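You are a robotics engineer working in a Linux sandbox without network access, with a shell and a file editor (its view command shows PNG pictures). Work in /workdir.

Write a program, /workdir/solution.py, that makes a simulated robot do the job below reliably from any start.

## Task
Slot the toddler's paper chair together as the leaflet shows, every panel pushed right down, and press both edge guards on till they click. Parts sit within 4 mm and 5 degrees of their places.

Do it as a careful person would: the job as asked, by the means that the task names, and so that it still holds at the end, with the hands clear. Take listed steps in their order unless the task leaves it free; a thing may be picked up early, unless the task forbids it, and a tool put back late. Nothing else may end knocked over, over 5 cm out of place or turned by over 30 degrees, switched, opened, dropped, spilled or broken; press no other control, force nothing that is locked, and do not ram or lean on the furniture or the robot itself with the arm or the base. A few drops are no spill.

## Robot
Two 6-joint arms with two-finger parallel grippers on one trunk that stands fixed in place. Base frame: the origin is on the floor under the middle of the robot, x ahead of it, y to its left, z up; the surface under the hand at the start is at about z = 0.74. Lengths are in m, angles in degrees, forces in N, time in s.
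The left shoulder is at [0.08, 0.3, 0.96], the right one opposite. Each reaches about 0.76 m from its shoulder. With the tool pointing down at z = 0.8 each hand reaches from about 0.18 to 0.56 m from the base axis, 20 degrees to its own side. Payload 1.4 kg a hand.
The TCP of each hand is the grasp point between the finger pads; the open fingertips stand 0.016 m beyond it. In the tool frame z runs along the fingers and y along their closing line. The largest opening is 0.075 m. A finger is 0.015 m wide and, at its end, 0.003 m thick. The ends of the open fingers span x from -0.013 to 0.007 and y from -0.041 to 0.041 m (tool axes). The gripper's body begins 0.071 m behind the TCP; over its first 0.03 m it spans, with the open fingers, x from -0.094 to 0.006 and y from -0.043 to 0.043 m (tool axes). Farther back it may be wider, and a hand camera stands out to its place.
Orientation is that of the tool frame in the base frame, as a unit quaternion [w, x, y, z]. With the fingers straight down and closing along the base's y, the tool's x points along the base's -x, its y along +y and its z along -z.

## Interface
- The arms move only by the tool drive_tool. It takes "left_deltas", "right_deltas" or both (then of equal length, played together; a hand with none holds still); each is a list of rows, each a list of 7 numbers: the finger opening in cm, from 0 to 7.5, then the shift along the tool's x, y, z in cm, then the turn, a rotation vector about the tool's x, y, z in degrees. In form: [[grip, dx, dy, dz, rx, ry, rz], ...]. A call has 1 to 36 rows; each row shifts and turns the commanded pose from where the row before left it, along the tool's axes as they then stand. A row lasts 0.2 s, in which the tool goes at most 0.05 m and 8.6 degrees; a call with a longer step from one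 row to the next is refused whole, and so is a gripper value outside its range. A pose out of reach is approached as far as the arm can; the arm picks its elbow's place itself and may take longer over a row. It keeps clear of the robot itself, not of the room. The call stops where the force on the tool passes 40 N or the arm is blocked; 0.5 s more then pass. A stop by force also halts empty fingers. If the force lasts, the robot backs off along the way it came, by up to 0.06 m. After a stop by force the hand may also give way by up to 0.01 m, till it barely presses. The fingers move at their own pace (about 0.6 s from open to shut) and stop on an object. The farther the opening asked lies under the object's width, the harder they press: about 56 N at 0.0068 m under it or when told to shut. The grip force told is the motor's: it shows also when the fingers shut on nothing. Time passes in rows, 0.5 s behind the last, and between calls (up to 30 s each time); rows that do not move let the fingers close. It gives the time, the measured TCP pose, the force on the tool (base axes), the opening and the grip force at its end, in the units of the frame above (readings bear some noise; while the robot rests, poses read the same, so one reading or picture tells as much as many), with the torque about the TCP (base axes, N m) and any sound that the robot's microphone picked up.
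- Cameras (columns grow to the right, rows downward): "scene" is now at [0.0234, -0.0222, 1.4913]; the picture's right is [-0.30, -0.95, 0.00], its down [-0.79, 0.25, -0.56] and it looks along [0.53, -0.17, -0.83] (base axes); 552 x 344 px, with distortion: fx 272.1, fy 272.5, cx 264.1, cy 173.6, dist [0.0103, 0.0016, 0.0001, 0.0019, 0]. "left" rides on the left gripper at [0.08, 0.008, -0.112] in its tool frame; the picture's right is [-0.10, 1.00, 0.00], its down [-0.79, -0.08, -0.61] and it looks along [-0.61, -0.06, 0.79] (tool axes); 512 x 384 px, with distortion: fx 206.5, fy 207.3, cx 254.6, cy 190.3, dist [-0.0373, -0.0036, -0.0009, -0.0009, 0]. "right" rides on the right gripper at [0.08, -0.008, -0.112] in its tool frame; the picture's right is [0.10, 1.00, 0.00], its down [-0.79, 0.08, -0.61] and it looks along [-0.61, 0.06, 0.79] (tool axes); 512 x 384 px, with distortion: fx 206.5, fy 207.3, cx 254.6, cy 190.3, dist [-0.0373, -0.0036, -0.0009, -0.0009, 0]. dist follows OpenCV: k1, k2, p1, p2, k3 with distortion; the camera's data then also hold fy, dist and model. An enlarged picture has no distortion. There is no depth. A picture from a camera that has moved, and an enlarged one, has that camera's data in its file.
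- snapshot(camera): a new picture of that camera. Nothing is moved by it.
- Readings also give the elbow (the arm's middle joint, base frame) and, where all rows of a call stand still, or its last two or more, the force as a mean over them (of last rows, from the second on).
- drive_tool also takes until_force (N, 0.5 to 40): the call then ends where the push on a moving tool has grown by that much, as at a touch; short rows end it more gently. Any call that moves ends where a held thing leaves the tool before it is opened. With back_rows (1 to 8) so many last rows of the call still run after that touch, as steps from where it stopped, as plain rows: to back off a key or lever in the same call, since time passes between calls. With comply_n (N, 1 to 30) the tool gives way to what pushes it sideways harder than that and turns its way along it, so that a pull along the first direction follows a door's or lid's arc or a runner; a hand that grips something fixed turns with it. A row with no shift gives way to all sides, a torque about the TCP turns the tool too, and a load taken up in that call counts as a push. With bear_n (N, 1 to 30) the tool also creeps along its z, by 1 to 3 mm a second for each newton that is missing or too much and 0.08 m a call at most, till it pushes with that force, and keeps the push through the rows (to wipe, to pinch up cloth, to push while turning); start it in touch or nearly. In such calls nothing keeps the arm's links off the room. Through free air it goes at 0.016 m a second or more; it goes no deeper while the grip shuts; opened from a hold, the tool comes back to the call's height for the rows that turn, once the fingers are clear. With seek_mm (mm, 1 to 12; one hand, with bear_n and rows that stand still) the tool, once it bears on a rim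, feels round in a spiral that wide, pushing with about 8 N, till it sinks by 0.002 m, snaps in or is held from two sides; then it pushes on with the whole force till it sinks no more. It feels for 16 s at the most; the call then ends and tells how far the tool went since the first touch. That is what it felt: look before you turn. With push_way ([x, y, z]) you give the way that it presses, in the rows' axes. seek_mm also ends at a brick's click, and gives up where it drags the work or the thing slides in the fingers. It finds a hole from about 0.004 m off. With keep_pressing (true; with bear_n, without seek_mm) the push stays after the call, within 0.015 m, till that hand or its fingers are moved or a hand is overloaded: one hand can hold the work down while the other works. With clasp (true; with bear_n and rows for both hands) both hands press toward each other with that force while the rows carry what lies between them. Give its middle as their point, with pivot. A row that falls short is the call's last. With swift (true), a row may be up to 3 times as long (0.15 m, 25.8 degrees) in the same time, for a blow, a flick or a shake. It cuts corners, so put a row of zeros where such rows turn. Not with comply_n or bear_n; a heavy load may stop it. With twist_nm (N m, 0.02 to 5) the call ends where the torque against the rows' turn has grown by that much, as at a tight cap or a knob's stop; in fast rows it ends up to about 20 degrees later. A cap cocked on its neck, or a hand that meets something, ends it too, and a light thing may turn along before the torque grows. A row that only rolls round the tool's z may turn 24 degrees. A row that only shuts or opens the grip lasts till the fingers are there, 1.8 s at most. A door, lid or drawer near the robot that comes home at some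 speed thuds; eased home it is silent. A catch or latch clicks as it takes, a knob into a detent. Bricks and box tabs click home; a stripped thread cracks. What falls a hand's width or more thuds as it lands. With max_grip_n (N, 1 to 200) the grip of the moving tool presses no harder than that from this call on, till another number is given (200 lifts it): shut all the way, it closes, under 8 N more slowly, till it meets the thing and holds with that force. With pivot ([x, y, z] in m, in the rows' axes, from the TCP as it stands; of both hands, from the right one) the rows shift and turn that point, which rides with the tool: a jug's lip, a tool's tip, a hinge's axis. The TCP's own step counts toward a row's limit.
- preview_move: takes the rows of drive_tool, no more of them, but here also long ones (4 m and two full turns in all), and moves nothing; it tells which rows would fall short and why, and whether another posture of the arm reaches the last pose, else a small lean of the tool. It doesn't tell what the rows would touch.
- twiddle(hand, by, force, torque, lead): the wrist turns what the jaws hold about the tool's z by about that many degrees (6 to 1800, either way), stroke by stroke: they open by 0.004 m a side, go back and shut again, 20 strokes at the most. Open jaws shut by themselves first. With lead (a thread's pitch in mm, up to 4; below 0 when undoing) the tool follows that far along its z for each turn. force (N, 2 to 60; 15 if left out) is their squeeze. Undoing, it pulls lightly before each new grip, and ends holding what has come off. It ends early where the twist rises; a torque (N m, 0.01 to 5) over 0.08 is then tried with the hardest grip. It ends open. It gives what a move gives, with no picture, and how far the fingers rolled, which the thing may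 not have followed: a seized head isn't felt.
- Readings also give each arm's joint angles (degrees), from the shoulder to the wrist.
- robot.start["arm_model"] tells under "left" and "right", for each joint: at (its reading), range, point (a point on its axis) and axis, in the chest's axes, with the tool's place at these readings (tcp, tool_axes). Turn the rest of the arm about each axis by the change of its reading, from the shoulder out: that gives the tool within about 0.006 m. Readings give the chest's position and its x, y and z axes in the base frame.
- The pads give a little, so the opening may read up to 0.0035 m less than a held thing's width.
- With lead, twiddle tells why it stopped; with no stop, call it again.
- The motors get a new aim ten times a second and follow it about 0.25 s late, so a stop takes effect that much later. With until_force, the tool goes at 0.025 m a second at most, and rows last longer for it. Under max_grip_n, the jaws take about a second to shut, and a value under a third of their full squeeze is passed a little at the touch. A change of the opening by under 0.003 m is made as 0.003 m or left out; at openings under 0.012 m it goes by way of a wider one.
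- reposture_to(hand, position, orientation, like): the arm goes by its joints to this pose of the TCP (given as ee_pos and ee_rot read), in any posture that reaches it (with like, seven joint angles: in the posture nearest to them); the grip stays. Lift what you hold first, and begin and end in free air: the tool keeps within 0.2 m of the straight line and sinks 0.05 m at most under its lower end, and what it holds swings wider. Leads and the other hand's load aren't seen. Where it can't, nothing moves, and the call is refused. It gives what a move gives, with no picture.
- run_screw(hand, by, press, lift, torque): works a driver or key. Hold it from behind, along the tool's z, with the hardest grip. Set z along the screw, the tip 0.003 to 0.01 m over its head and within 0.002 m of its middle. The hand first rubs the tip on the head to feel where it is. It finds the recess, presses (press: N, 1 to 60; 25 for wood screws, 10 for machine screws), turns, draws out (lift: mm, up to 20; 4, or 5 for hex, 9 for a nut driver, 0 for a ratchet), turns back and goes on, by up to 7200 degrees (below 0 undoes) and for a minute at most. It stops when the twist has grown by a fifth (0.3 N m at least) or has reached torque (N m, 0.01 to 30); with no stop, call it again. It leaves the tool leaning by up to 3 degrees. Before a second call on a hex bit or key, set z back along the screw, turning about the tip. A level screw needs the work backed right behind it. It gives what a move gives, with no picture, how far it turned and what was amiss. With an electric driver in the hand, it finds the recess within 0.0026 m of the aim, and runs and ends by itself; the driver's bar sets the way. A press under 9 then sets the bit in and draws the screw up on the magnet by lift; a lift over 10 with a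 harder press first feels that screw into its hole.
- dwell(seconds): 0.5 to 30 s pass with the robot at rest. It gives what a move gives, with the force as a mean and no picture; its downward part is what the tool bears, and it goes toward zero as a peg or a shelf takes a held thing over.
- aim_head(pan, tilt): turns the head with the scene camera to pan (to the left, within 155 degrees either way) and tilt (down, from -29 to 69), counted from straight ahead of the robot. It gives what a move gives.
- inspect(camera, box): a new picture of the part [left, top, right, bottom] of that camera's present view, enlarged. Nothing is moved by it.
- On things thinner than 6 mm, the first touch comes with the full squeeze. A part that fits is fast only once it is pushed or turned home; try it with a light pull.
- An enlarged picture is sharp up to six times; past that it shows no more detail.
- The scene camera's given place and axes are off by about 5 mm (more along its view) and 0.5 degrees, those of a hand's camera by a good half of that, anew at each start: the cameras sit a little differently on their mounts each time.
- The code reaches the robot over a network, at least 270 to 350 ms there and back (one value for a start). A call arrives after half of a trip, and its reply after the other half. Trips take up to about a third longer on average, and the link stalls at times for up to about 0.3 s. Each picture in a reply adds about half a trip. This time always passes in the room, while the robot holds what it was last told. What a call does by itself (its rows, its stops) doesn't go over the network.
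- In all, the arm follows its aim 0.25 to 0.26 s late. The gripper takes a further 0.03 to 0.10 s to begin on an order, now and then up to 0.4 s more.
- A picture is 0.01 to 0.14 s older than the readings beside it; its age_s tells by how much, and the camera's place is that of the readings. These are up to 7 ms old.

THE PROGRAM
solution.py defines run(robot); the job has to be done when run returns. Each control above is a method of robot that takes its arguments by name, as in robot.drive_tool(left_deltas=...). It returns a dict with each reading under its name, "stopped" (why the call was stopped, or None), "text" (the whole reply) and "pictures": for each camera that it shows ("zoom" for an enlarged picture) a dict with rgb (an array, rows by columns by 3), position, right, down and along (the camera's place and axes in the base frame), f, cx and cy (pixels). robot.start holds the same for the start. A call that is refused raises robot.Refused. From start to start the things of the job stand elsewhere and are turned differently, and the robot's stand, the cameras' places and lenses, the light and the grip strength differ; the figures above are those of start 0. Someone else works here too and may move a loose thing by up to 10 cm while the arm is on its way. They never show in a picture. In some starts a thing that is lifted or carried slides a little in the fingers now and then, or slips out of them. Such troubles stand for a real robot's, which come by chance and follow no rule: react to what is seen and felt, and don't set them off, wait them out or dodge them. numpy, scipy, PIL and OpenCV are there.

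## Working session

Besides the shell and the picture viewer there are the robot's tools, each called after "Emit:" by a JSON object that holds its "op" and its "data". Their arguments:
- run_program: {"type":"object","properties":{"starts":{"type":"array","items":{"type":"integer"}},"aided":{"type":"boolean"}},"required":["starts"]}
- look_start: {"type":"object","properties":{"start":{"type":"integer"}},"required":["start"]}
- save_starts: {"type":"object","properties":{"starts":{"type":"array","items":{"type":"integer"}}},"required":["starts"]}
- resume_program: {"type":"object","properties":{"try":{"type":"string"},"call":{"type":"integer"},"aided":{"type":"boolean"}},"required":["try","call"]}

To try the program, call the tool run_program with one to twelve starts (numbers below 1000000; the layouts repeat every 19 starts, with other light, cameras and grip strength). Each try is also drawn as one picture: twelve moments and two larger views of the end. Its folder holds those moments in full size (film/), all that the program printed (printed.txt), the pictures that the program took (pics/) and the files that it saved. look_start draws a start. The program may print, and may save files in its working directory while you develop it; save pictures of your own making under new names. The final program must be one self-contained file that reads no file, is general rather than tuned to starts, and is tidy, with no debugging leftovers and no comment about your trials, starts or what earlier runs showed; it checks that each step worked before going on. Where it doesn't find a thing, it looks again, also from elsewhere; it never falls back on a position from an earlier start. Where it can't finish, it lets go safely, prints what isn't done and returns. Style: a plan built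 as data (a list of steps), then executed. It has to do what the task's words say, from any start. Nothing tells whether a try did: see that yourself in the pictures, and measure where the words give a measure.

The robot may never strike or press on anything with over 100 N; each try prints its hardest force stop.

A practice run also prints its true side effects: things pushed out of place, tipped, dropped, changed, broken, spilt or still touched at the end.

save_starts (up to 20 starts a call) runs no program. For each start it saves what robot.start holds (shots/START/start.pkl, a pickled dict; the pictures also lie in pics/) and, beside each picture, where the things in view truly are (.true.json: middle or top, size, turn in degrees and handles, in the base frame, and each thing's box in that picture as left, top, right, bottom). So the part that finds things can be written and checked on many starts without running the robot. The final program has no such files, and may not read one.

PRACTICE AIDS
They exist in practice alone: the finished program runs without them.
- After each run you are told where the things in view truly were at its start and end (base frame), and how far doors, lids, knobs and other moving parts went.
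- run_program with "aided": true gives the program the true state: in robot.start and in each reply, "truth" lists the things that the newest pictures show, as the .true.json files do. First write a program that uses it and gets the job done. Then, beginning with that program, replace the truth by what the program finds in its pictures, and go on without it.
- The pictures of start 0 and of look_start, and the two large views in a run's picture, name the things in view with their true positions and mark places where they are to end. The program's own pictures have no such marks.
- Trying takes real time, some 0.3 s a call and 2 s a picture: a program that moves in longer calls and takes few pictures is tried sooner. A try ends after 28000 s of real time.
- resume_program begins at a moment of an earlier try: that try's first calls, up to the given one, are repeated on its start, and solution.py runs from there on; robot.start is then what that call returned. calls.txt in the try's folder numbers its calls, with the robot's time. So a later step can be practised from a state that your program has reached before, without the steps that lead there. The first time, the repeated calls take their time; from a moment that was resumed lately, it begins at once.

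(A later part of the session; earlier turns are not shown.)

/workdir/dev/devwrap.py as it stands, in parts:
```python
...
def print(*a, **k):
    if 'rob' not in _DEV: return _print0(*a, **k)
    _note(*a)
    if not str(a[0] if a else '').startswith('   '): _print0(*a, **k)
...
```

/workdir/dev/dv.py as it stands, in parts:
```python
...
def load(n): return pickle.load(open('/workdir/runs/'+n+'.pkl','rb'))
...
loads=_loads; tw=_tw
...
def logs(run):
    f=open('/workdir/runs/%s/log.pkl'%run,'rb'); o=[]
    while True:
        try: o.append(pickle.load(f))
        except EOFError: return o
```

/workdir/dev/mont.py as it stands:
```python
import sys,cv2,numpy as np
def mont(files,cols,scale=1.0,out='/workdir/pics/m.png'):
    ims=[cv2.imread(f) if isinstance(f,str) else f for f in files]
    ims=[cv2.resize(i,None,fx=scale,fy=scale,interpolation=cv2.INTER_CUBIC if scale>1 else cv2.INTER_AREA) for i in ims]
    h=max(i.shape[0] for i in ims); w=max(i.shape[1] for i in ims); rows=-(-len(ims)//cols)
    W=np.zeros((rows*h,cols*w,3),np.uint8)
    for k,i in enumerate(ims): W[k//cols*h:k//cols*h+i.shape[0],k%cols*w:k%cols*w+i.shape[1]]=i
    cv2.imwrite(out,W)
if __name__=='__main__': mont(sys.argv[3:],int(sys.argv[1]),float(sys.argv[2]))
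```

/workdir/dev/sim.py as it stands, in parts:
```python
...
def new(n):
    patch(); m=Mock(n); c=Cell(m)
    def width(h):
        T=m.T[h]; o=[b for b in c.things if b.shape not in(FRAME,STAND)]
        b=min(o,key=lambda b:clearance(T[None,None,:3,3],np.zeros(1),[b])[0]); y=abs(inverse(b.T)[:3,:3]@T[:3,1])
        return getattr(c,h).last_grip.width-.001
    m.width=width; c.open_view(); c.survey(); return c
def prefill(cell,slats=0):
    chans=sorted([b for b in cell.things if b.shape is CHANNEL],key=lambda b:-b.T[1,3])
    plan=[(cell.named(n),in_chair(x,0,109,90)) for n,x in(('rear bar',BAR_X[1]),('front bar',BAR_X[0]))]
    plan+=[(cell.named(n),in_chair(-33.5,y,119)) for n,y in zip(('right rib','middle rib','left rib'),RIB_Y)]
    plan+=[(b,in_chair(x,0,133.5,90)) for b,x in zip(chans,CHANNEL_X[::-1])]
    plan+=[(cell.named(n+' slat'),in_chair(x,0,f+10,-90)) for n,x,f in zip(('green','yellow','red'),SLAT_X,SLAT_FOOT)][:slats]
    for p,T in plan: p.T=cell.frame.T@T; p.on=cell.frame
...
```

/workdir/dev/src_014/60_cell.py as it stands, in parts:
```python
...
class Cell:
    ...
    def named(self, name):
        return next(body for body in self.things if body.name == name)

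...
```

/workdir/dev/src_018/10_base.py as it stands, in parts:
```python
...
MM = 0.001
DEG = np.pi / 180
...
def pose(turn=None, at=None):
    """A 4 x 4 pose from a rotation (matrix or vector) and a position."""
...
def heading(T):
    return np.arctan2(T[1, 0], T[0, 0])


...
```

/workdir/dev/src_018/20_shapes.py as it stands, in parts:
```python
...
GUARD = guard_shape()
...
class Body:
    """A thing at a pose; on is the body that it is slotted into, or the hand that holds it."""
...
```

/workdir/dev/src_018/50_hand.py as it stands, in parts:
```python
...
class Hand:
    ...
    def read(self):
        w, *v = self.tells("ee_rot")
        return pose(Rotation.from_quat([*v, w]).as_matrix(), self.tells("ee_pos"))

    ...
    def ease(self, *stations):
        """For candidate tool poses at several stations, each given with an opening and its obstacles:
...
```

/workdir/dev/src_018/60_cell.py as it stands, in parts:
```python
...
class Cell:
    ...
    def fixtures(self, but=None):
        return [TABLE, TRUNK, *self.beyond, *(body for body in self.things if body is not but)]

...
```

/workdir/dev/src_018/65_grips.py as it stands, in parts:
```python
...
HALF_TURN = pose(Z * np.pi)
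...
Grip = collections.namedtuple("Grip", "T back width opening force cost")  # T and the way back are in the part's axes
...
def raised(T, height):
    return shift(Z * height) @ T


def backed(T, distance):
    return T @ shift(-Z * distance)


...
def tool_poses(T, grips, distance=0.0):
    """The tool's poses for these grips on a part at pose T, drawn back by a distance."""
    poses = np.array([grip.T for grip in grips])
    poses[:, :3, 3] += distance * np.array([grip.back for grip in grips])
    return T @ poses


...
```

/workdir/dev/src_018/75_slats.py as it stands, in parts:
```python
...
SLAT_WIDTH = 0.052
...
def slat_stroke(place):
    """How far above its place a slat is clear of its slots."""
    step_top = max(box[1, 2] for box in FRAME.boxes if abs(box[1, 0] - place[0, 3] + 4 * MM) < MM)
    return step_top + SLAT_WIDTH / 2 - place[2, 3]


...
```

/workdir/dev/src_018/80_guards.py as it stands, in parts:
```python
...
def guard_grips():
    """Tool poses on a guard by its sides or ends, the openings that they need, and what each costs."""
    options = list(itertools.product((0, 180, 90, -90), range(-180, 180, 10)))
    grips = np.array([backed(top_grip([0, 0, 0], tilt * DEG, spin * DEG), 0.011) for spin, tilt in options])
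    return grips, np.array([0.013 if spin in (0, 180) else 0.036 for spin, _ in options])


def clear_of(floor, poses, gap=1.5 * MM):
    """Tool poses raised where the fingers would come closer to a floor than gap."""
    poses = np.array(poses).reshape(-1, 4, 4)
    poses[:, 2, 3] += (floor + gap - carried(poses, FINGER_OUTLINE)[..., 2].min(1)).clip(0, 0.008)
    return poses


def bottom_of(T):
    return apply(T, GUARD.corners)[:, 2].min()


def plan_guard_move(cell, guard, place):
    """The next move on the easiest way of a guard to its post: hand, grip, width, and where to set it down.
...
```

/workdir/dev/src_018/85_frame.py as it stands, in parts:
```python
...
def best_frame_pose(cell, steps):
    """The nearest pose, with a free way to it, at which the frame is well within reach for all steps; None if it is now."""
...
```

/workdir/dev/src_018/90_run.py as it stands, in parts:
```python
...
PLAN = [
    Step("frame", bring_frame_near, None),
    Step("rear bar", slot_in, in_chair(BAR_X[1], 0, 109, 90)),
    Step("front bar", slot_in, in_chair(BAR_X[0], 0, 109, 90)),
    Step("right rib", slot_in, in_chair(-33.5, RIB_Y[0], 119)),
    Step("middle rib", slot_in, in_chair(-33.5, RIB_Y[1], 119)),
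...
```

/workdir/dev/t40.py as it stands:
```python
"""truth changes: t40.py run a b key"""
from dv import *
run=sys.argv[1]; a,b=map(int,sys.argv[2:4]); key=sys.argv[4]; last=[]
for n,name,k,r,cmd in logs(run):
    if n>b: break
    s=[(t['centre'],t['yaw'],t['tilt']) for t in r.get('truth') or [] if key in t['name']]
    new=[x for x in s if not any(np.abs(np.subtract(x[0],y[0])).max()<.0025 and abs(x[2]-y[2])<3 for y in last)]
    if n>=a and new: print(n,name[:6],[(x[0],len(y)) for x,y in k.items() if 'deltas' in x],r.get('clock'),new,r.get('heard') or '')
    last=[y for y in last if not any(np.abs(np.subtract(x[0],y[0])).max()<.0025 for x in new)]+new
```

```bash
cd /workdir/dev; cat > t42.py <<'E'
from dv import *
c=loads(open('/workdir/runs/018_start99/ck_12.pkl','rb').read())
print([(b.name,b.on and getattr(b.on,'name','')) for b in c.things])
print(c.stand.T[:3,3],heading(c.stand.T)/DEG,c.frame.T[:3,3],heading(c.frame.T)/DEG)
g1=Body('guard',GUARD,pose(Z*-138*DEG,[.274,.259,.7555])@pose(X*-90*DEG),'green'); g2=Body('guard',GUARD,pose(Z*-169*DEG,[.277,.31,.7575]),'green')
c.things+=[g1,g2]
grips,widths=guard_grips()
for g in (g1,g2):
    poses=clear_of(bottom_of(g.T),g.T@grips)
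    for w in set(widths):
        s=poses[widths==w]
        e=c.left.ease((raised(s,.035),w+.024,[]),(s,w+.024,c.fixtures(g)))
        print(w,np.sort(e)[::-1][:8].round(1))
        e=c.left.ease((raised(s,.035),w+.024,[]),(s,w+.024,[]))
        print('  free',np.sort(e)[::-1][:8].round(1))
    try: print(plan_guard_move(c,g,PLAN[13].place)[2:])
    except Trouble as t: print(t)
E
python3 t42.py
```

```text
[('frame', None), ('stand', None), ('front bar', 'frame'), ('right rib', 'stand'), ('middle rib', 'stand'), ('left rib', 'stand'), ('green slat', 'frame'), ('red slat', 'frame'), ('channel', 'frame'), ('channel', 'frame'), ('channel', 'frame'), ('channel', 'frame'), ('yellow slat', 'frame'), ('rear bar', None)]
[0.398 0.32  0.74 ] 10.1083200651552 [ 0.423 -0.053  0.74 ] -2.357714208244739
0.036 [ 1.1 -3.4 -6.  -6.  -6.6 -7.5 -8.  -8.3]
  free [12. 12. 12. 12. 12. 12. 12. 12.]
0.013 [-4.2 -4.3 -5.1 -7.2 -8.  -8.1 -8.5 -9.6]
  free [12.  12.  12.   9.8  8.6  7.9  4.   3.5]
no way is found to bring a guard to its post
0.036 [12.   7.8  0.9  0.4 -0.1 -0.2 -0.3 -0.3]
  free [12. 12. 12. 12. 12. 12. 12. 12.]
0.013 [ -3.4  -6.8 -11.6 -13.9 -14.3 -14.4 -14.8 -15.5]
  free [12.  12.  12.  12.  12.  12.  12.   6.3]
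(np.float64(0.036), array([[ 0.174,  0.985,  0.   , -0.115],
       [-0.985,  0.174, -0.   , -0.09 ],
       [ 0.   ,  0.   ,  1.   ,  0.168],
       [ 0.   ,  0.   ,  0.   ,  1.   ]]))
```

```bash
cd /workdir/runs; grep -n "slipped\|test drop" 01[4-8]*/notes.txt | cut -c1-160; cat ../dev/t39.py; cat ../dev/t34.py; cat ../dev/t36.py; cat ../dev/t37.py
```

```text
017_start91/notes.txt:167:green slat: the green slat slipped out of the left hand
018_start101/notes.txt:54:right rib: the right rib slipped out of the left hand
018_start101/notes.txt:150:test drop of middle rib
018_start101/notes.txt:151:middle rib: the middle rib slipped out of the left hand
018_start101/notes.txt:246:channel: the channel slipped out of the right hand
018_start103/notes.txt:28:test drop of front bar
018_start103/notes.txt:29:front bar: the front bar slipped out of the left hand
018_start103/notes.txt:208:test drop of red slat
018_start103/notes.txt:209:red slat: the red slat slipped out of the left hand
018_start97/notes.txt:188:test drop of green slat
018_start97/notes.txt:189:green slat: the green slat slipped out of the left hand
018_start97/notes.txt:208:green slat: the green slat slipped out of the left hand
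018_start97/notes.txt:226:yellow slat: the yellow slat slipped out of the right hand
018_start99/notes.txt:24:rear bar: the rear bar slipped out of the left hand
018_start99/notes.txt:132:test drop of channel
018_start99/notes.txt:133:channel: the channel slipped out of the right hand
018_start99/notes.txt:204:test drop of yellow slat
018_start99/notes.txt:205:yellow slat: the yellow slat slipped out of the left hand
"""trace round slips"""
from dv import *
import glob
for run in sorted(glob.glob('/workdir/runs/01[3-9]_*')+glob.glob('/workdir/runs/02*')):
    run=run.split('/')[-1]
    if len(sys.argv)>1 and not any(a in run for a in sys.argv[1:]): continue
    try: L=list(logs(run))
    except Exception as e: continue
    for i,(n,name,k,r,cmd) in enumerate(L):
        if 'left the tool' in (r.get('stopped') or ''):
            side='left' if 'left hand' in r['stopped'] else 'right'
            j=i-1
            while j>0 and (L[j][1]!='drive_tool' or 'max_grip_n' not in L[j][2]): j-=1
            print(run,n,side,'gripped at',L[j][0],L[j][3]['clock'],L[j][3][side+'_ee_pos'],'op',L[j][3][side+'_opening'],'F',L[j][3][side+'_gripper_force'])
            for m in range(j+1,i+1):
                if L[m][1]=='drive_tool':
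                    rr=L[m][3]; print('     ',L[m][0],[(x[0],len(y)) for x,y in L[m][2].items() if 'deltas' in x],rr['clock'],rr[side+'_ee_pos'],rr[side+'_opening'],rr[side+'_gripper_force'],rr[side+'_contact_force'],(rr['stopped'] or '')[:18],rr.get('heard'))
from dv import *
import dv
def pv(run,n,cell,kind):
    p=json.load(open('/workdir/runs/%s/pics/%03d_%s.json'%(run,n,kind))); p['rgb']=cv2.imread('/workdir/runs/%s/pics/%03d_%s.png'%(run,n,kind))[...,::-1].copy()
    return View(p,camera_pose(p)@cell.head_fix)
def upgrade(cell):
    cell.lost=getattr(cell,'lost',[])
    for h in cell.hands: h.last_grip=getattr(h,'last_grip',None); h.watching=getattr(h,'watching',None)
if __name__=='__main__':
    run='017_start91'; cell=loads(open('/workdir/runs/%s/ck_9.pkl'%run,'rb').read()); upgrade(cell)
    g=[b for b in cell.things if b.name=='green slat'][0]; cell.things.remove(g); g.T=raised(g.T,.1); g.on=None
    vs=iter([pv(run,401,cell,'scene'),pv(run,403,cell,'zoom')]+[pv(run,404,cell,'zoom')]*3); cell.head_view=lambda *a:next(vs)
    t=time.time(); print(cell.find_fallen(g),time.time()-t)
    p=cell.things[-1]; print(apply(inverse(cell.frame.T),p.T[:3,3])*1e3)
    mont([draw(pv(run,404,cell,'zoom'),[p],cell.things)],1)
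    open('c91.pkl','wb').write(dv._dumps(cell.things))
    place=PLAN[10].place; t=time.time(); e,grip=plan_edge_grip(cell,p,place); print(e,grip.T[:3,2],time.time()-t)
    fs=sorted(takeable(cell,cell.left,p,top_grips(SLAT)+spare_grips(SLAT)),key=lambda g:g.cost)
    for f in fs[:8]:
        b=hand_balls(f.opening); print((p.T@f.T)[:3,2].round(2),round(f.cost,1),(f.T[:3,3]*1e3).round(),f.T[:3,2].round(2),f.T[:3,0].round(2),f.width,clearance(carried((p.T@f.T)[None],b),b[:,3],cell.fixtures(p))*1e3)
    plan_hand_over(cell,cell.left,p,[grip]); print(time.time()-t)
"""mock: recovery planning for fallen parts. t36.py start case..."""
from sim import *
dv.find_guards=lambda c:c.waiting("guard")
n=int(sys.argv[1])
def lay(cell,name,roll,foot_y,foot_z):
    p=cell.named(name); p.on=None; lo=p.shape.hull[0,2]; y=apply(inverse(cell.stand.T),p.T[:3,3])
    p.T=cell.stand.T@pose(X*roll*DEG,[y[0],y[1]+foot_y*MM,foot_z*MM])@shift(-Z*lo); return p
def upto(cell,k):
    ch=sorted([b for b in cell.things if b.shape is CHANNEL],key=lambda b:-b.T[1,3])
    for s in PLAN[1:k]:
        p=ch.pop(0) if s.part=='channel' else cell.named(s.part); p.T=cell.frame.T@s.place; p.on=cell.frame
base=new(n); g=best_frame_pose(base,[s for s in PLAN if s.place is not None])
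cases=dict(barflat=(1,'rear bar',90,-10,3),bar2flat=(2,'front bar',90,-3,28),barlean=(1,'rear bar',-19,6,26),bar2lean=(2,'front bar',-27,2,26),
 ribflat=(3,'right rib',90,-3,28),riblean=(3,'right rib',-28,0,26),ribup=(3,'right rib',-18,11,26),greenlean=(10,'green slat',-42,-2,27),greenright=(10,'green slat',42,2,27),greenup=(10,'green slat',-18,17,26),greenupr=(10,'green slat',18,-17,26),
 yellowflat=(11,'yellow slat',90,-3,28),redflat=(12,'red slat',-90,-40,28),chan=(9,'channel',90,0,0),chan2=(9,'channel',-90,0,0),slatseat=(11,'yellow slat',90,0,0))
for c in sys.argv[2:] or cases:
    k,name,roll,fy,fz=cases[c]; cell=new(n)
    if g is not None: cell.frame.T=g
    upto(cell,k)
    if name=='channel':
        p=cell.waiting('channel')[0]; p.T=pose(Z*heading(p.T),[*p.T[:2,3],.74+.033])@pose(X*roll*DEG)
    elif c=='slatseat':
        p=cell.named(name); p.on=None; p.T=cell.frame.T@in_chair(-20,0,163,-80)@pose(X*roll*DEG)
    else: lay(cell,name,roll,fy,fz)
    t=time.time(); print('==',n,c,end=' ')
    try: PLAN[k].do(cell,PLAN[k].part,PLAN[k].place); print('OK',round(time.time()-t))
    except Trouble as e: print('TROUBLE',e,round(time.time()-t),cell.robot.calls)
"""why no hand-over: t37.py start case"""
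import sys
cs=sys.argv[2:]; sys.argv=sys.argv[:2]+['none']
src=open('t36.py').read().split('for c in sys.argv')[0]
exec(src)
for c in cs:
    k,name,roll,fy,fz=cases[c]; cell=new(n)
    if g is not None: cell.frame.T=g
    upto(cell,k)
    if c=='slatseat':
        p=cell.named(name); p.on=None; p.T=cell.frame.T@in_chair(-20,0,163,-80)@pose(X*roll*DEG)
    else: p=lay(cell,name,roll,fy,fz)
    hand=cell.left; print('==',c,p.T[:3,3].round(3),round(heading(p.T)/DEG),'frame',cell.frame.T[:2,3].round(3),round(heading(cell.frame.T)/DEG))
    grips=top_grips(p.shape)+spare_grips(p.shape); obstacles=cell.fixtures(p)
    for opening,group in itertools.groupby(grips,lambda g:g.opening):
        some=list(group); balls=hand_balls(opening); poses=tool_poses(p.T,some); tips=balls[balls[:,2]>-.03]
        ease=hand.ease((poses,opening,obstacles),(tool_poses(p.T,some,.06),opening,obstacles),(raised(poses,.1),opening,[]))
        gaps=np.min([clearance(carried(tool_poses(p.T,some,d),tips),tips[:,3],cell.fixtures(),.004) for d in (0,.005,.012,.025)],axis=0)/MM
        print(' opening',opening,len(some),'ease>3',(ease>3).sum(),'gap>.5',(gaps>.5).sum(),'both',((ease>3)&(gaps>.5)).sum(),'best gap among easy',gaps[ease>3].max(initial=-99).round(1),'best ease among gap',ease[gaps>.5].max(initial=-99).round(1))
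    firsts=takeable(cell,hand,p,grips)
    if p.shape is SLAT: seconds=[plan_edge_grip(cell,p,PLAN[k].place)[1]]
    else:
        gs=top_grips(p.shape); e=slotting_ease(cell,cell.right,p,PLAN[k].place,gs).max(0); seconds=[g_._replace(cost=g_.cost+12-e_) for g_,e_ in zip(gs,e) if e_>2]
    pairs=grip_pairs(firsts,seconds) if seconds and firsts else []
    print(' firsts',len(firsts),'seconds',len(seconds),'pairs',len(pairs))
    for f in sorted(firsts,key=lambda f:f.cost)[:5]: print('   ',(f.T[:3,3]/MM).round(),f.T[:3,2].round(2),f.T[:3,0].round(2),round(f.cost,1))
```

```bash
cd /workdir/dev; python3 t39.py 017 018 | cut -c1-200
```

```text
017_start86 513 right gripped at 476 714.7 [0.3511, -0.0546, 1.0429] op 0.0508 F 28.5
      477 [('l', 1)] 716.1 [0.3511, -0.0546, 1.043] 0.0508 28.6 [-0.2, -0.3, 0.6]  None
      478 [('l', 3)] 717.5 [0.3511, -0.0545, 1.0431] 0.0508 27.7 [-0.5, -0.3, 0.5]  None
      479 [('l', 13)] 721.3 [0.3512, -0.0545, 1.0433] 0.0508 28.3 [0.8, 0.5, 0.1]  None
      480 [('r', 16)] 725.9 [0.5218, -0.0355, 1.1425] 0.0504 25.5 [0.1, -0.8, 0.1]  None
      484 [('r', 2)] 730.1 [0.5418, -0.0379, 1.1095] 0.0504 25.1 [0.3, -0.6, 0.6]  None
      485 [('r', 1)] 731.2 [0.5429, -0.0393, 1.109] 0.0504 26.1 [-0.2, 0.0, 0.4]  None
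      486 [('r', 1)] 732.2 [0.5428, -0.0392, 1.1085] 0.0504 25.4 [0.1, 0.9, -0.7]  None
      487 [('r', 1)] 733.3 [0.5426, -0.0398, 1.1084] 0.0504 25.6 [-0.3, -0.2, 0.3]  None
      488 [('r', 1)] 734.3 [0.5424, -0.0389, 1.1089] 0.0504 25.0 [-0.1, 0.5, -0.1]  None
      492 [('r', 1)] 738.4 [0.543, -0.0374, 1.1121] 0.0504 25.5 [-0.4, -0.1, 0.4]  None
      493 [('r', 1)] 739.4 [0.5427, -0.0374, 1.1102] 0.0504 25.7 [-0.7, 0.0, 0.3]  None
      494 [('r', 1)] 740.5 [0.5426, -0.0367, 1.1111] 0.0504 25.5 [-0.8, 0.0, 0.7]  None
      498 [('r', 1)] 744.4 [0.5422, -0.0363, 1.1043] 0.0504 25.7 [-0.1, 0.0, -1.2]  None
      499 [('r', 2)] 745.6 [0.5411, -0.0363, 1.0847] 0.0504 25.0 [-0.3, -1.2, 1.3]  None
      500 [('r', 1)] 746.7 [0.5425, -0.0374, 1.0666] 0.0504 25.2 [-0.4, -0.8, 0.6]  None
      501 [('r', 1)] 747.7 [0.5424, -0.0353, 1.0654] 0.0504 24.9 [0.4, 0.0, 0.6]  None
      502 [('r', 1)] 749.3 [0.5425, -0.0357, 1.0652] 0.0542 0.0 [-0.5, 0.5, 0.4]  None
      503 [('r', 2)] 750.5 [0.541, -0.0358, 1.046] 0.0542 0.6 [0.8, 0.8, 0.6]  None
      504 [('r', 3)] 752.0 [0.5301, -0.0406, 1.0459] 0.0574 0.1 [2.0, 0.3, -1.0]  None
      505 [('r', 4)] 753.7 [0.4948, -0.0406, 1.0437] 0.0574 0.2 [1.4, 1.4, -1.5]  None
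      509 [('l', 28)] 763.7 [0.4947, -0.0405, 1.0435] 0.0574 0.1 [0.0, 0.2, 0.3]  None
      510 [('r', 17)] 768.2 [0.5056, -0.0202, 1.1524] 0.0462 0.2 [-0.7, -0.7, 0.7]  None
      513 [('r', 3)] 770.6 [0.5029, -0.0438, 1.1181] 0.0 7.2 [-0.4, -0.1, -1.0] stopped in row 1 ( None
017_start91 360 left gripped at 359 542.6 [0.4001, 0.3006, 0.7838] op 0.0051 F 50.5
      360 [('l', 4)] 544.2 [0.4013, 0.2992, 0.8853] 0.0 38.5 [-1.3, -0.3, -1.1] stopped in row 4 ( None
018_start101 111 left gripped at 107 168.0 [0.4577, 0.2812, 0.8036] op 0.0051 F 58.0
      108 [('l', 4)] 169.7 [0.455, 0.2816, 0.9013] 0.0051 57.5 [-0.1, -0.2, -0.5]  None
      111 [('l', 20)] 174.7 [0.4899, 0.254, 1.0669] 0.0 44.4 [-0.7, 0.1, 0.0] stopped in row 6 ( thud
018_start101 494 right gripped at 490 654.8 [0.4486, -0.3648, 0.7996] op 0.0467 F 27.5
      491 [('r', 4)] 656.5 [0.4454, -0.3646, 0.8962] 0.0467 27.4 [0.3, 0.0, -0.6]  None
      494 [('r', 20)] 662.4 [0.4217, -0.2401, 1.0011] 0.0 0.0 [1.3, 0.5, 0.5] stopped in row 8 ( thud
018_start97 470 left gripped at 466 655.4 [0.3426, 0.4265, 0.7857] op 0.005 F 52.2
      467 [('l', 4)] 657.1 [0.3411, 0.4272, 0.8838] 0.005 51.9 [0.7, -0.5, 0.1]  None
      470 [('l', 24)] 662.0 [0.3913, 0.2005, 0.9435] 0.0 39.6 [-2.0, 1.0, -0.3] stopped in row 7 ( thud
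018_start97 511 right gripped at 507 721.3 [0.3412, -0.0538, 0.9881] op 0.0496 F 31.1
      508 [('l', 1)] 722.6 [0.3412, -0.0537, 0.9881] 0.0493 31.1 [0.3, -0.1, -0.1]  None
      509 [('l', 3)] 724.0 [0.3412, -0.0537, 0.9882] 0.0493 30.7 [-0.5, -0.1, 0.2]  None
      510 [('l', 9)] 727.0 [0.3412, -0.0537, 0.9882] 0.0493 30.6 [-0.2, -0.3, 0.0]  None
      511 [('r', 6)] 729.0 [0.3957, -0.0355, 1.0138] 0.0137 0.5 [-1.7, -1.0, -0.8] stopped in row 3 ( None
018_start99 53 left gripped at 49 78.7 [0.3763, 0.1844, 0.8271] op 0.0052 F 59.6
      50 [('l', 4)] 80.3 [0.3724, 0.185, 0.9236] 0.0052 60.5 [0.0, 0.2, -1.2]  None
      53 [('l', 32)] 85.0 [0.4408, 0.1757, 0.9813] 0.0 40.6 [0.7, 0.1, 1.3] stopped in row 5 ( thud
```

```bash
cd /workdir/dev; cat > t43.py <<'E'
"""for each grasp: motion of the held part in the tool (truth vs readings), and openings"""
from dv import *
for run in sorted(glob.glob('/workdir/runs/01[4-9]_*')+glob.glob('/workdir/runs/02*')):
    run=run.split('/')[-1]
    if len(sys.argv)>1 and not any(a in run for a in sys.argv[1:]): continue
    try: L=logs(run)
    except Exception: continue
    out=[]
    for i,(n,name,k,r,cmd) in enumerate(L):
        if 'max_grip_n' in k and 'right_deltas' in k and .0485<r['right_opening']<.053:
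            ops=[]
            for m in L[i:]:
                if m[1]!='drive_tool': continue
                if 'right_deltas' in m[2] and m[2]['right_deltas'][-1][0]>0: break
                o=round(m[3]['right_opening']*1e3,1)
                if not ops or abs(o-ops[-1])>.25: ops.append(o)
            out.append('%d:%s'%(n,ops))
    print(run,*out)
E
python3 t43.py; python3 t40.py 018_start97 505 516 slat
```

```text
014_start39 397:[49.7, 49.4] 445:[50.9] 502:[51.1]
014_start41 331:[50.3, 50.0] 520:[49.3, 49.0] 590:[51.0]
014_start45 366:[50.7, 50.0, 49.6] 432:[51.4] 494:[51.4]
014_start52 363:[51.0] 409:[51.3] 453:[51.3]
015_start45 365:[51.1, 50.7, 50.3] 432:[50.7] 490:[50.7]
016_start54 204:[50.0] 225:[49.0] 299:[51.5] 319:[51.5]
016_start57 361:[49.6] 416:[50.9] 465:[50.9]
016_start62
016_start66 389:[49.1]
017_start81 227:[49.7, 47.9, 47.5] 376:[50.4, 50.0] 426:[51.1] 480:[51.1]
017_start86 365:[49.0, 47.9] 417:[50.8] 476:[50.8, 50.4]
017_start89 387:[52.3, 52.0, 51.7, 51.4] 453:[51.2] 505:[51.1]
017_start91
018_start101 633:[50.4] 687:[49.2] 742:[49.3]
018_start103 366:[49.2] 417:[49.2] 492:[49.2]
018_start97 507:[49.6, 49.3, 13.7, 5.3] 627:[48.7]
018_start99 435:[50.2, 49.9] 554:[49.6] 611:[49.3]
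511 drive_ [('r', 6)] 729.0 [([0.372, -0.049, 1.019], -67.0, 74)] 
512 drive_ [('r', 3)] 732.3 [([0.321, -0.071, 1.044], -66.0, 72)] 
514 drive_ [('r', 19)] 741.6 [([0.196, -0.609, 1.033], -65.0, 16)] 
```

```bash
cd /workdir/dev; cat > t44.py <<'E'
"""edge grip ease by pitch"""
from sim import *
import io,contextlib,os
def framed(n):
    c=new(n); f='/tmp/frame%d.pkl'%n
    if not os.path.exists(f):
        with contextlib.redirect_stdout(io.StringIO()): pickle.dump(best_frame_pose(c,[s for s in PLAN if s.place is not None]),open(f,'wb'))
    g=pickle.load(open(f,'rb'))
    if g is not None: c.frame.T=g
    return c
if __name__=='__main__':
  for n in map(int,sys.argv[1:]):
    out=[]
    for k in range(3):
        cell=framed(n); prefill(cell,k); step=PLAN[10+k]; slat=cell.named(step.part); place=step.place; r=[]
        for pitch,h in ((0,.021),(5,.02),(10,.018),(20,.014)):
            grips=[]
            for spot,swing in itertools.product(range(-45,46,15),range(-30,31,10)):
                T=backed(pose(Z*swing*DEG,X*spot*MM)@pose(-X*(90+pitch)*DEG)@HALF_TURN,0.003)
                grips.append(Grip(T,-T[:3,2],SLAT_WIDTH,.075,30,0))
            poses,obstacles=tool_poses(cell.frame.T@place,grips),cell.fixtures(slat)
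            e=cell.right.ease((raised(poses,h),SLAT_WIDTH+.006,obstacles),(backed(raised(poses,h),.03),SLAT_WIDTH+.006,obstacles),(raised(poses,slat_stroke(place)+.025),SLAT_WIDTH,obstacles))
            r.append(int(round(e.max())))
        out.append(r)
    print(n,cell.frame.T[:2,3].round(2),round(heading(cell.frame.T)/DEG),out,flush=True)
E
(python3 t44.py 0 1 2 3 4 5 6 7 8 9 > /tmp/a.txt &  python3 t44.py 10 11 12 13 14 15 16 17 18 > /tmp/b.txt; wait); cat /tmp/a.txt /tmp/b.txt
```

```text
0 [ 0.39 -0.09] 1 [[2, 6, 10, 12], [7, 11, 12, 12], [7, 11, 12, 12]]
1 [ 0.44 -0.08] 7 [[2, 6, 10, 12], [7, 11, 12, 12], [7, 11, 12, 12]]
2 [ 0.41 -0.02] 9 [[2, 6, 10, 12], [7, 11, 12, 12], [7, 11, 12, 12]]
3 [0.37 0.08] 7 [[2, 6, 10, 12], [7, 11, 12, 12], [7, 11, 12, 12]]
4 [ 0.44 -0.02] 5 [[2, 6, 10, 12], [7, 11, 12, 12], [7, 11, 12, 12]]
5 [0.44 0.06] 3 [[2, 6, 10, 12], [7, 11, 12, 12], [7, 11, 12, 12]]
6 [0.43 0.01] 3 [[2, 6, 10, 12], [7, 11, 12, 12], [7, 11, 12, 12]]
7 [ 0.42 -0.05] 2 [[2, 6, 10, 12], [7, 11, 12, 12], [7, 11, 12, 12]]
8 [0.42 0.05] 4 [[2, 6, 10, 12], [7, 11, 12, 12], [7, 11, 12, 12]]
9 [ 0.43 -0.08] 5 [[2, 6, 10, 12], [7, 11, 12, 12], [7, 11, 12, 12]]
10 [ 0.4  -0.05] 2 [[2, 6, 10, 12], [7, 11, 12, 12], [7, 11, 12, 12]]
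11 [ 0.43 -0.02] 3 [[2, 6, 10, 12], [7, 11, 12, 12], [7, 11, 12, 12]]
12 [0.41 0.02] -1 [[2, 6, 10, 12], [7, 11, 12, 12], [7, 11, 12, 12]]
13 [0.41 0.09] -5 [[2, 6, 10, 12], [7, 11, 12, 11], [7, 11, 12, 12]]
14 [ 0.44 -0.02] 3 [[2, 6, 10, 12], [7, 11, 12, 12], [7, 11, 12, 12]]
15 [ 0.4  -0.08] 1 [[2, 6, 10, 12], [7, 11, 12, 12], [7, 11, 12, 12]]
16 [0.4 0.1] 1 [[2, 6, 10, 12], [7, 11, 12, 12], [7, 11, 12, 12]]
17 [0.4  0.02] 11 [[2, 6, 10, 12], [7, 11, 12, 12], [7, 11, 12, 12]]
18 [0.42 0.02] 2 [[2, 6, 10, 12], [7, 11, 12, 12], [7, 11, 12, 12]]
```

```bash
which gcc cc g++ clang tcc rustc go 2>/dev/null; python3 -c "import numpy,scipy,cv2;print(numpy.__version__,scipy.__version__,cv2.__version__)"; python3 -m pip list 2>/dev/null | head -40; cd /workdir/dev; diff -rq src src_018; cat ed.py; cat t6.py
```

```text
2.3.5 1.16.1 4.12.0
def sub(f,*pairs):
    f='/workdir/dev/'+f; s=open(f).read()
    for a,b in zip(pairs[::2],pairs[1::2]):
        assert a in s,(f,a); s=s.replace(a,b)
    open(f,'w').write(s)
from sim import *
dv.find_guards=lambda c:c.waiting("guard"); dv._check=lambda *a:None; dv._rel=lambda c:None
n=int(sys.argv[1]); dv._cell=lambda r:new(n); dv._layout=lambda r:n%19; dv.PLAN[-1]=dv.PLAN[-1]._replace(do=lambda *a:None)
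exec(open(sys.argv[2]).read(),dv.__dict__); dv.run(None)
```

```bash
cd /workdir/runs; grep -n -B32 -A22 "does not go into" 018_start97/notes.txt | cut -c1-175 | grep -v '^[0-9]*-call'
```

```text
142-obs 307 r hand 0.6 -0.6 -0.2 -0.0 0.0 0.1 | hold  | all 0.99/94 0.97/168 part 0.98/54 0.97/134 | fr -0.3 0.3 
143-obs 312 r hand 0.2 0.2 -0.0 -0.1 -0.0 -0.0 | hold  | all 0.99/85 0.95/152 part 0.98/52 0.95/118 | fr -0.2 0.2 
144-obs 316 r hand -0.1 -0.4 0.4 -0.1 -0.1 -0.0 | hold 0.3 0.5 -1.3 0.4 0.0 -0.1 | all 0.98/51 0.00/0 part 1.00/44 0.97/122 | fr 1.4 -0.4 
145-obs 319 r hand -3.4 1.3 1.6 0.1 0.1 -0.2 | hold -0.9 1.6 4.4 0.0 -0.1 -0.4 | all 0.88/138 0.83/678 part 0.82/44 0.99/103 | fr -0.8 -0.8
146-obs 325 r hand -0.6 0.3 0.3 0.1 0.0 -0.0 | hold -0.6 0.2 -0.2 0.1 0.0 -0.1 | all 0.89/159 0.84/649 part 0.79/43 0.97/109 | fr 0.0 -0.1 
147-   lowered 53 [ 0.8 -1.3 58.8 -0.4 -0.1  0.2]
148-   lowered 50 [-1.   1.2 45.4  0.1  0.3  0.1]
149-   lowered 33 [ 1.8 -1.6 35.9 -0.2 -0.1 -0.1]
150-   lowered 28 [-1.9  0.1 24.   0.3  0.1  0. ]
151-   lowered 25 [-0.1 -0.2 24.3  0.  -0.   0.2]
152-   lowered 15 [ 0.3 -0.8 19.1 -0.1 -0.2  0.1]
153-   lowered 15 [ 0.8 -0.3 19.5 -0.5 -0.2  0.1]
154-obs 337 r hand -0.2 -0.7 -0.3 0.1 0.0 -0.1 | hold 0.1 0.2 0.2 0.3 0.1 -0.2 | all 0.85/142 0.81/612 part 0.68/44 0.94/69 | fr 0.0 0.0 -
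155-   lowered 28 [ 0.5 -0.1 31.5 -0.3 -0.   0. ]
156-   lowered 15 [ 0.  -1.3 19.6 -0.4 -0.1 -0.1]
157-   lowered 15 [ 1.  -1.1 19.5 -0.6 -0.3  0. ]
158-obs 346 r hand 0.7 -0.4 0.0 0.0 0.1 0.1 | hold -0.4 -0.3 -0.1 0.1 0.1 -0.2 | all 0.85/146 0.84/609 part 0.69/45 0.94/69 | fr 0.2 -0.0 
159-   lowered 28 [ 3.2 -0.2 30.  -0.   0.1 -0.2]
160-   lowered 15 [ 2.7 -0.7 19.1 -0.3 -0.1  0.1]
161-   lowered 15 [ 2.8 -0.5 19.5 -0.8 -0.4 -0. ]
162-obs 353 r hand 0.2 -0.1 -0.2 0.0 -0.0 0.1 | hold -0.2 -0.0 -0.0 0.2 -0.2 0.0 | all 0.89/142 0.83/613 part 0.71/45 0.96/67 | fr 0.3 0.6 -
163-   lowered 28 [-2.9  0.2 30.4  0.1 -0.1  0.1]
164-   lowered 15 [-2.5 -2.4 19.8 -0.6 -0.3 -0.2]
165-   lowered 15 [-2.3 -1.9 19.1 -0.8 -0.5 -0.1]
166-obs 363 r hand -0.5 -0.3 0.3 0.0 -0.0 -0.0 | hold 0.0 -0.4 -0.3 0.2 0.1 -0.0 | all 0.74/142 0.83/604 part 0.69/45 0.98/66 | fr 0.0 -0.1 
167-   lowered 28 [ 6.5  0.2 26.9 -0.  -0.2  0.1]
168-   lowered 15 [ 6.9 -0.3 22.  -0.4 -0.1 -0.3]
169-   lowered 15 [ 6.9 -1.1 21.9 -0.5 -0.4 -0. ]
170-obs 370 r hand -0.1 -0.3 0.5 -0.1 0.0 -0.2 | hold -0.6 0.0 0.5 0.3 -0.1 -0.2 | all 0.82/150 0.84/599 part 0.89/45 0.96/52 | fr 0.1 0.1 -
171-   lowered 28 [-6.   0.2 26.5  0.  -0.3 -0.2]
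172-   lowered 15 [-6.3 -1.2 19.8 -0.5  0.1 -0.3]
173-   lowered 15 [-6.5 -1.4 19.9 -0.5 -0.1 -0.2]
174:channel: the channel does not go into its slots
175-obs 388 r hand -0.6 0.9 0.8 -0.1 0.1 0.1 | hold -0.1 0.4 -0.9 -0.9 -0.2 0.2 | all 0.90/136 0.86/633 part 0.70/44 0.98/107 | fr -0.2 -0.2
176-obs 393 r hand 0.1 0.0 0.1 0.0 -0.0 0.1 | hold -0.9 0.4 -0.1 -0.1 -0.0 0.2 | all 0.99/164 0.83/647 part 0.77/43 0.98/109 | fr 0.0 0.0 -
177-   lowered 53 [-0.2  0.9 52.7  0.4  0.1  0.1]
178-   lowered 33 [-1.  -0.  29.6  0.3  0.1  0.1]
179-   lowered 15 [-0.1 -0.9 18.9 -0.4 -0.2 -0.3]
180-obs 400 r hand 0.8 -0.1 -0.3 -0.0 -0.1 0.0 | hold  | all 0.91/411 0.86/709 part 0.00/0 0.00/0 | fr -0.0 -0.1
181-   seated 0.96 [-0.3 -0.4  1.5  0.6  0.1 -0.1]
182-== checkpoint 9 call 400 clock 551.0 18:55:37
183-   #### 10 green slat
184-   edge grip 12.0
185-   meeting 0 -45 [0.34 0.   0.97] first [-120.    0.   12.] [ 0.26  0.   -0.97] 3.6 second [0. 0. 0.] [ 0.    0.94 -0.34] 36
186-obs 404 l hand -2.9 1.3 -0.9 -0.0 -0.2 -0.2 | hold  | all 0.77/690 0.86/509 part 0.73/91 0.97/91 | fr 1.5 -1.1 
187-obs 409 l hand -0.7 -0.8 -0.0 0.1 0.0 0.1 | hold  | all 0.76/590 0.87/488 part 0.79/84 0.96/84 | fr 0.8 -0.7 
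188-test drop of green slat
189-green slat: the green slat slipped out of the left hand
190-   fallen green slat 29 0.88 [0.423 0.423 0.784] -10 [-0.01  0.57  0.82]
191-   edge grip 12.0
192-   meeting 0 -60 [ 0.34 -0.06  1.  ] first [-78.   0.  27.] [ 0.5   0.   -0.87] 9.4 second [0. 0. 0.] [ 0.    0.94 -0.34] 33
193-obs 427 l hand -1.4 0.5 1.5 -0.0 -0.2 -0.1 | hold  | all 0.77/429 0.84/272 part 0.67/76 0.89/18 | fr 0.9 -1.4 
194-obs 430 l hand -0.7 -0.5 -0.0 0.1 -0.2 0.1 | hold  | all 0.75/375 0.85/272 part 0.62/76 0.90/20 | fr 0.5 -0.4 
195-obs 435 l hand -1.0 0.0 0.5 0.3 -0.1 -0.1 | hold  | all 0.74/257 0.85/271 part 0.67/66 0.85/20 | fr 0.0 -0.7 
196-green slat: the left hand did not close on the green slat
```

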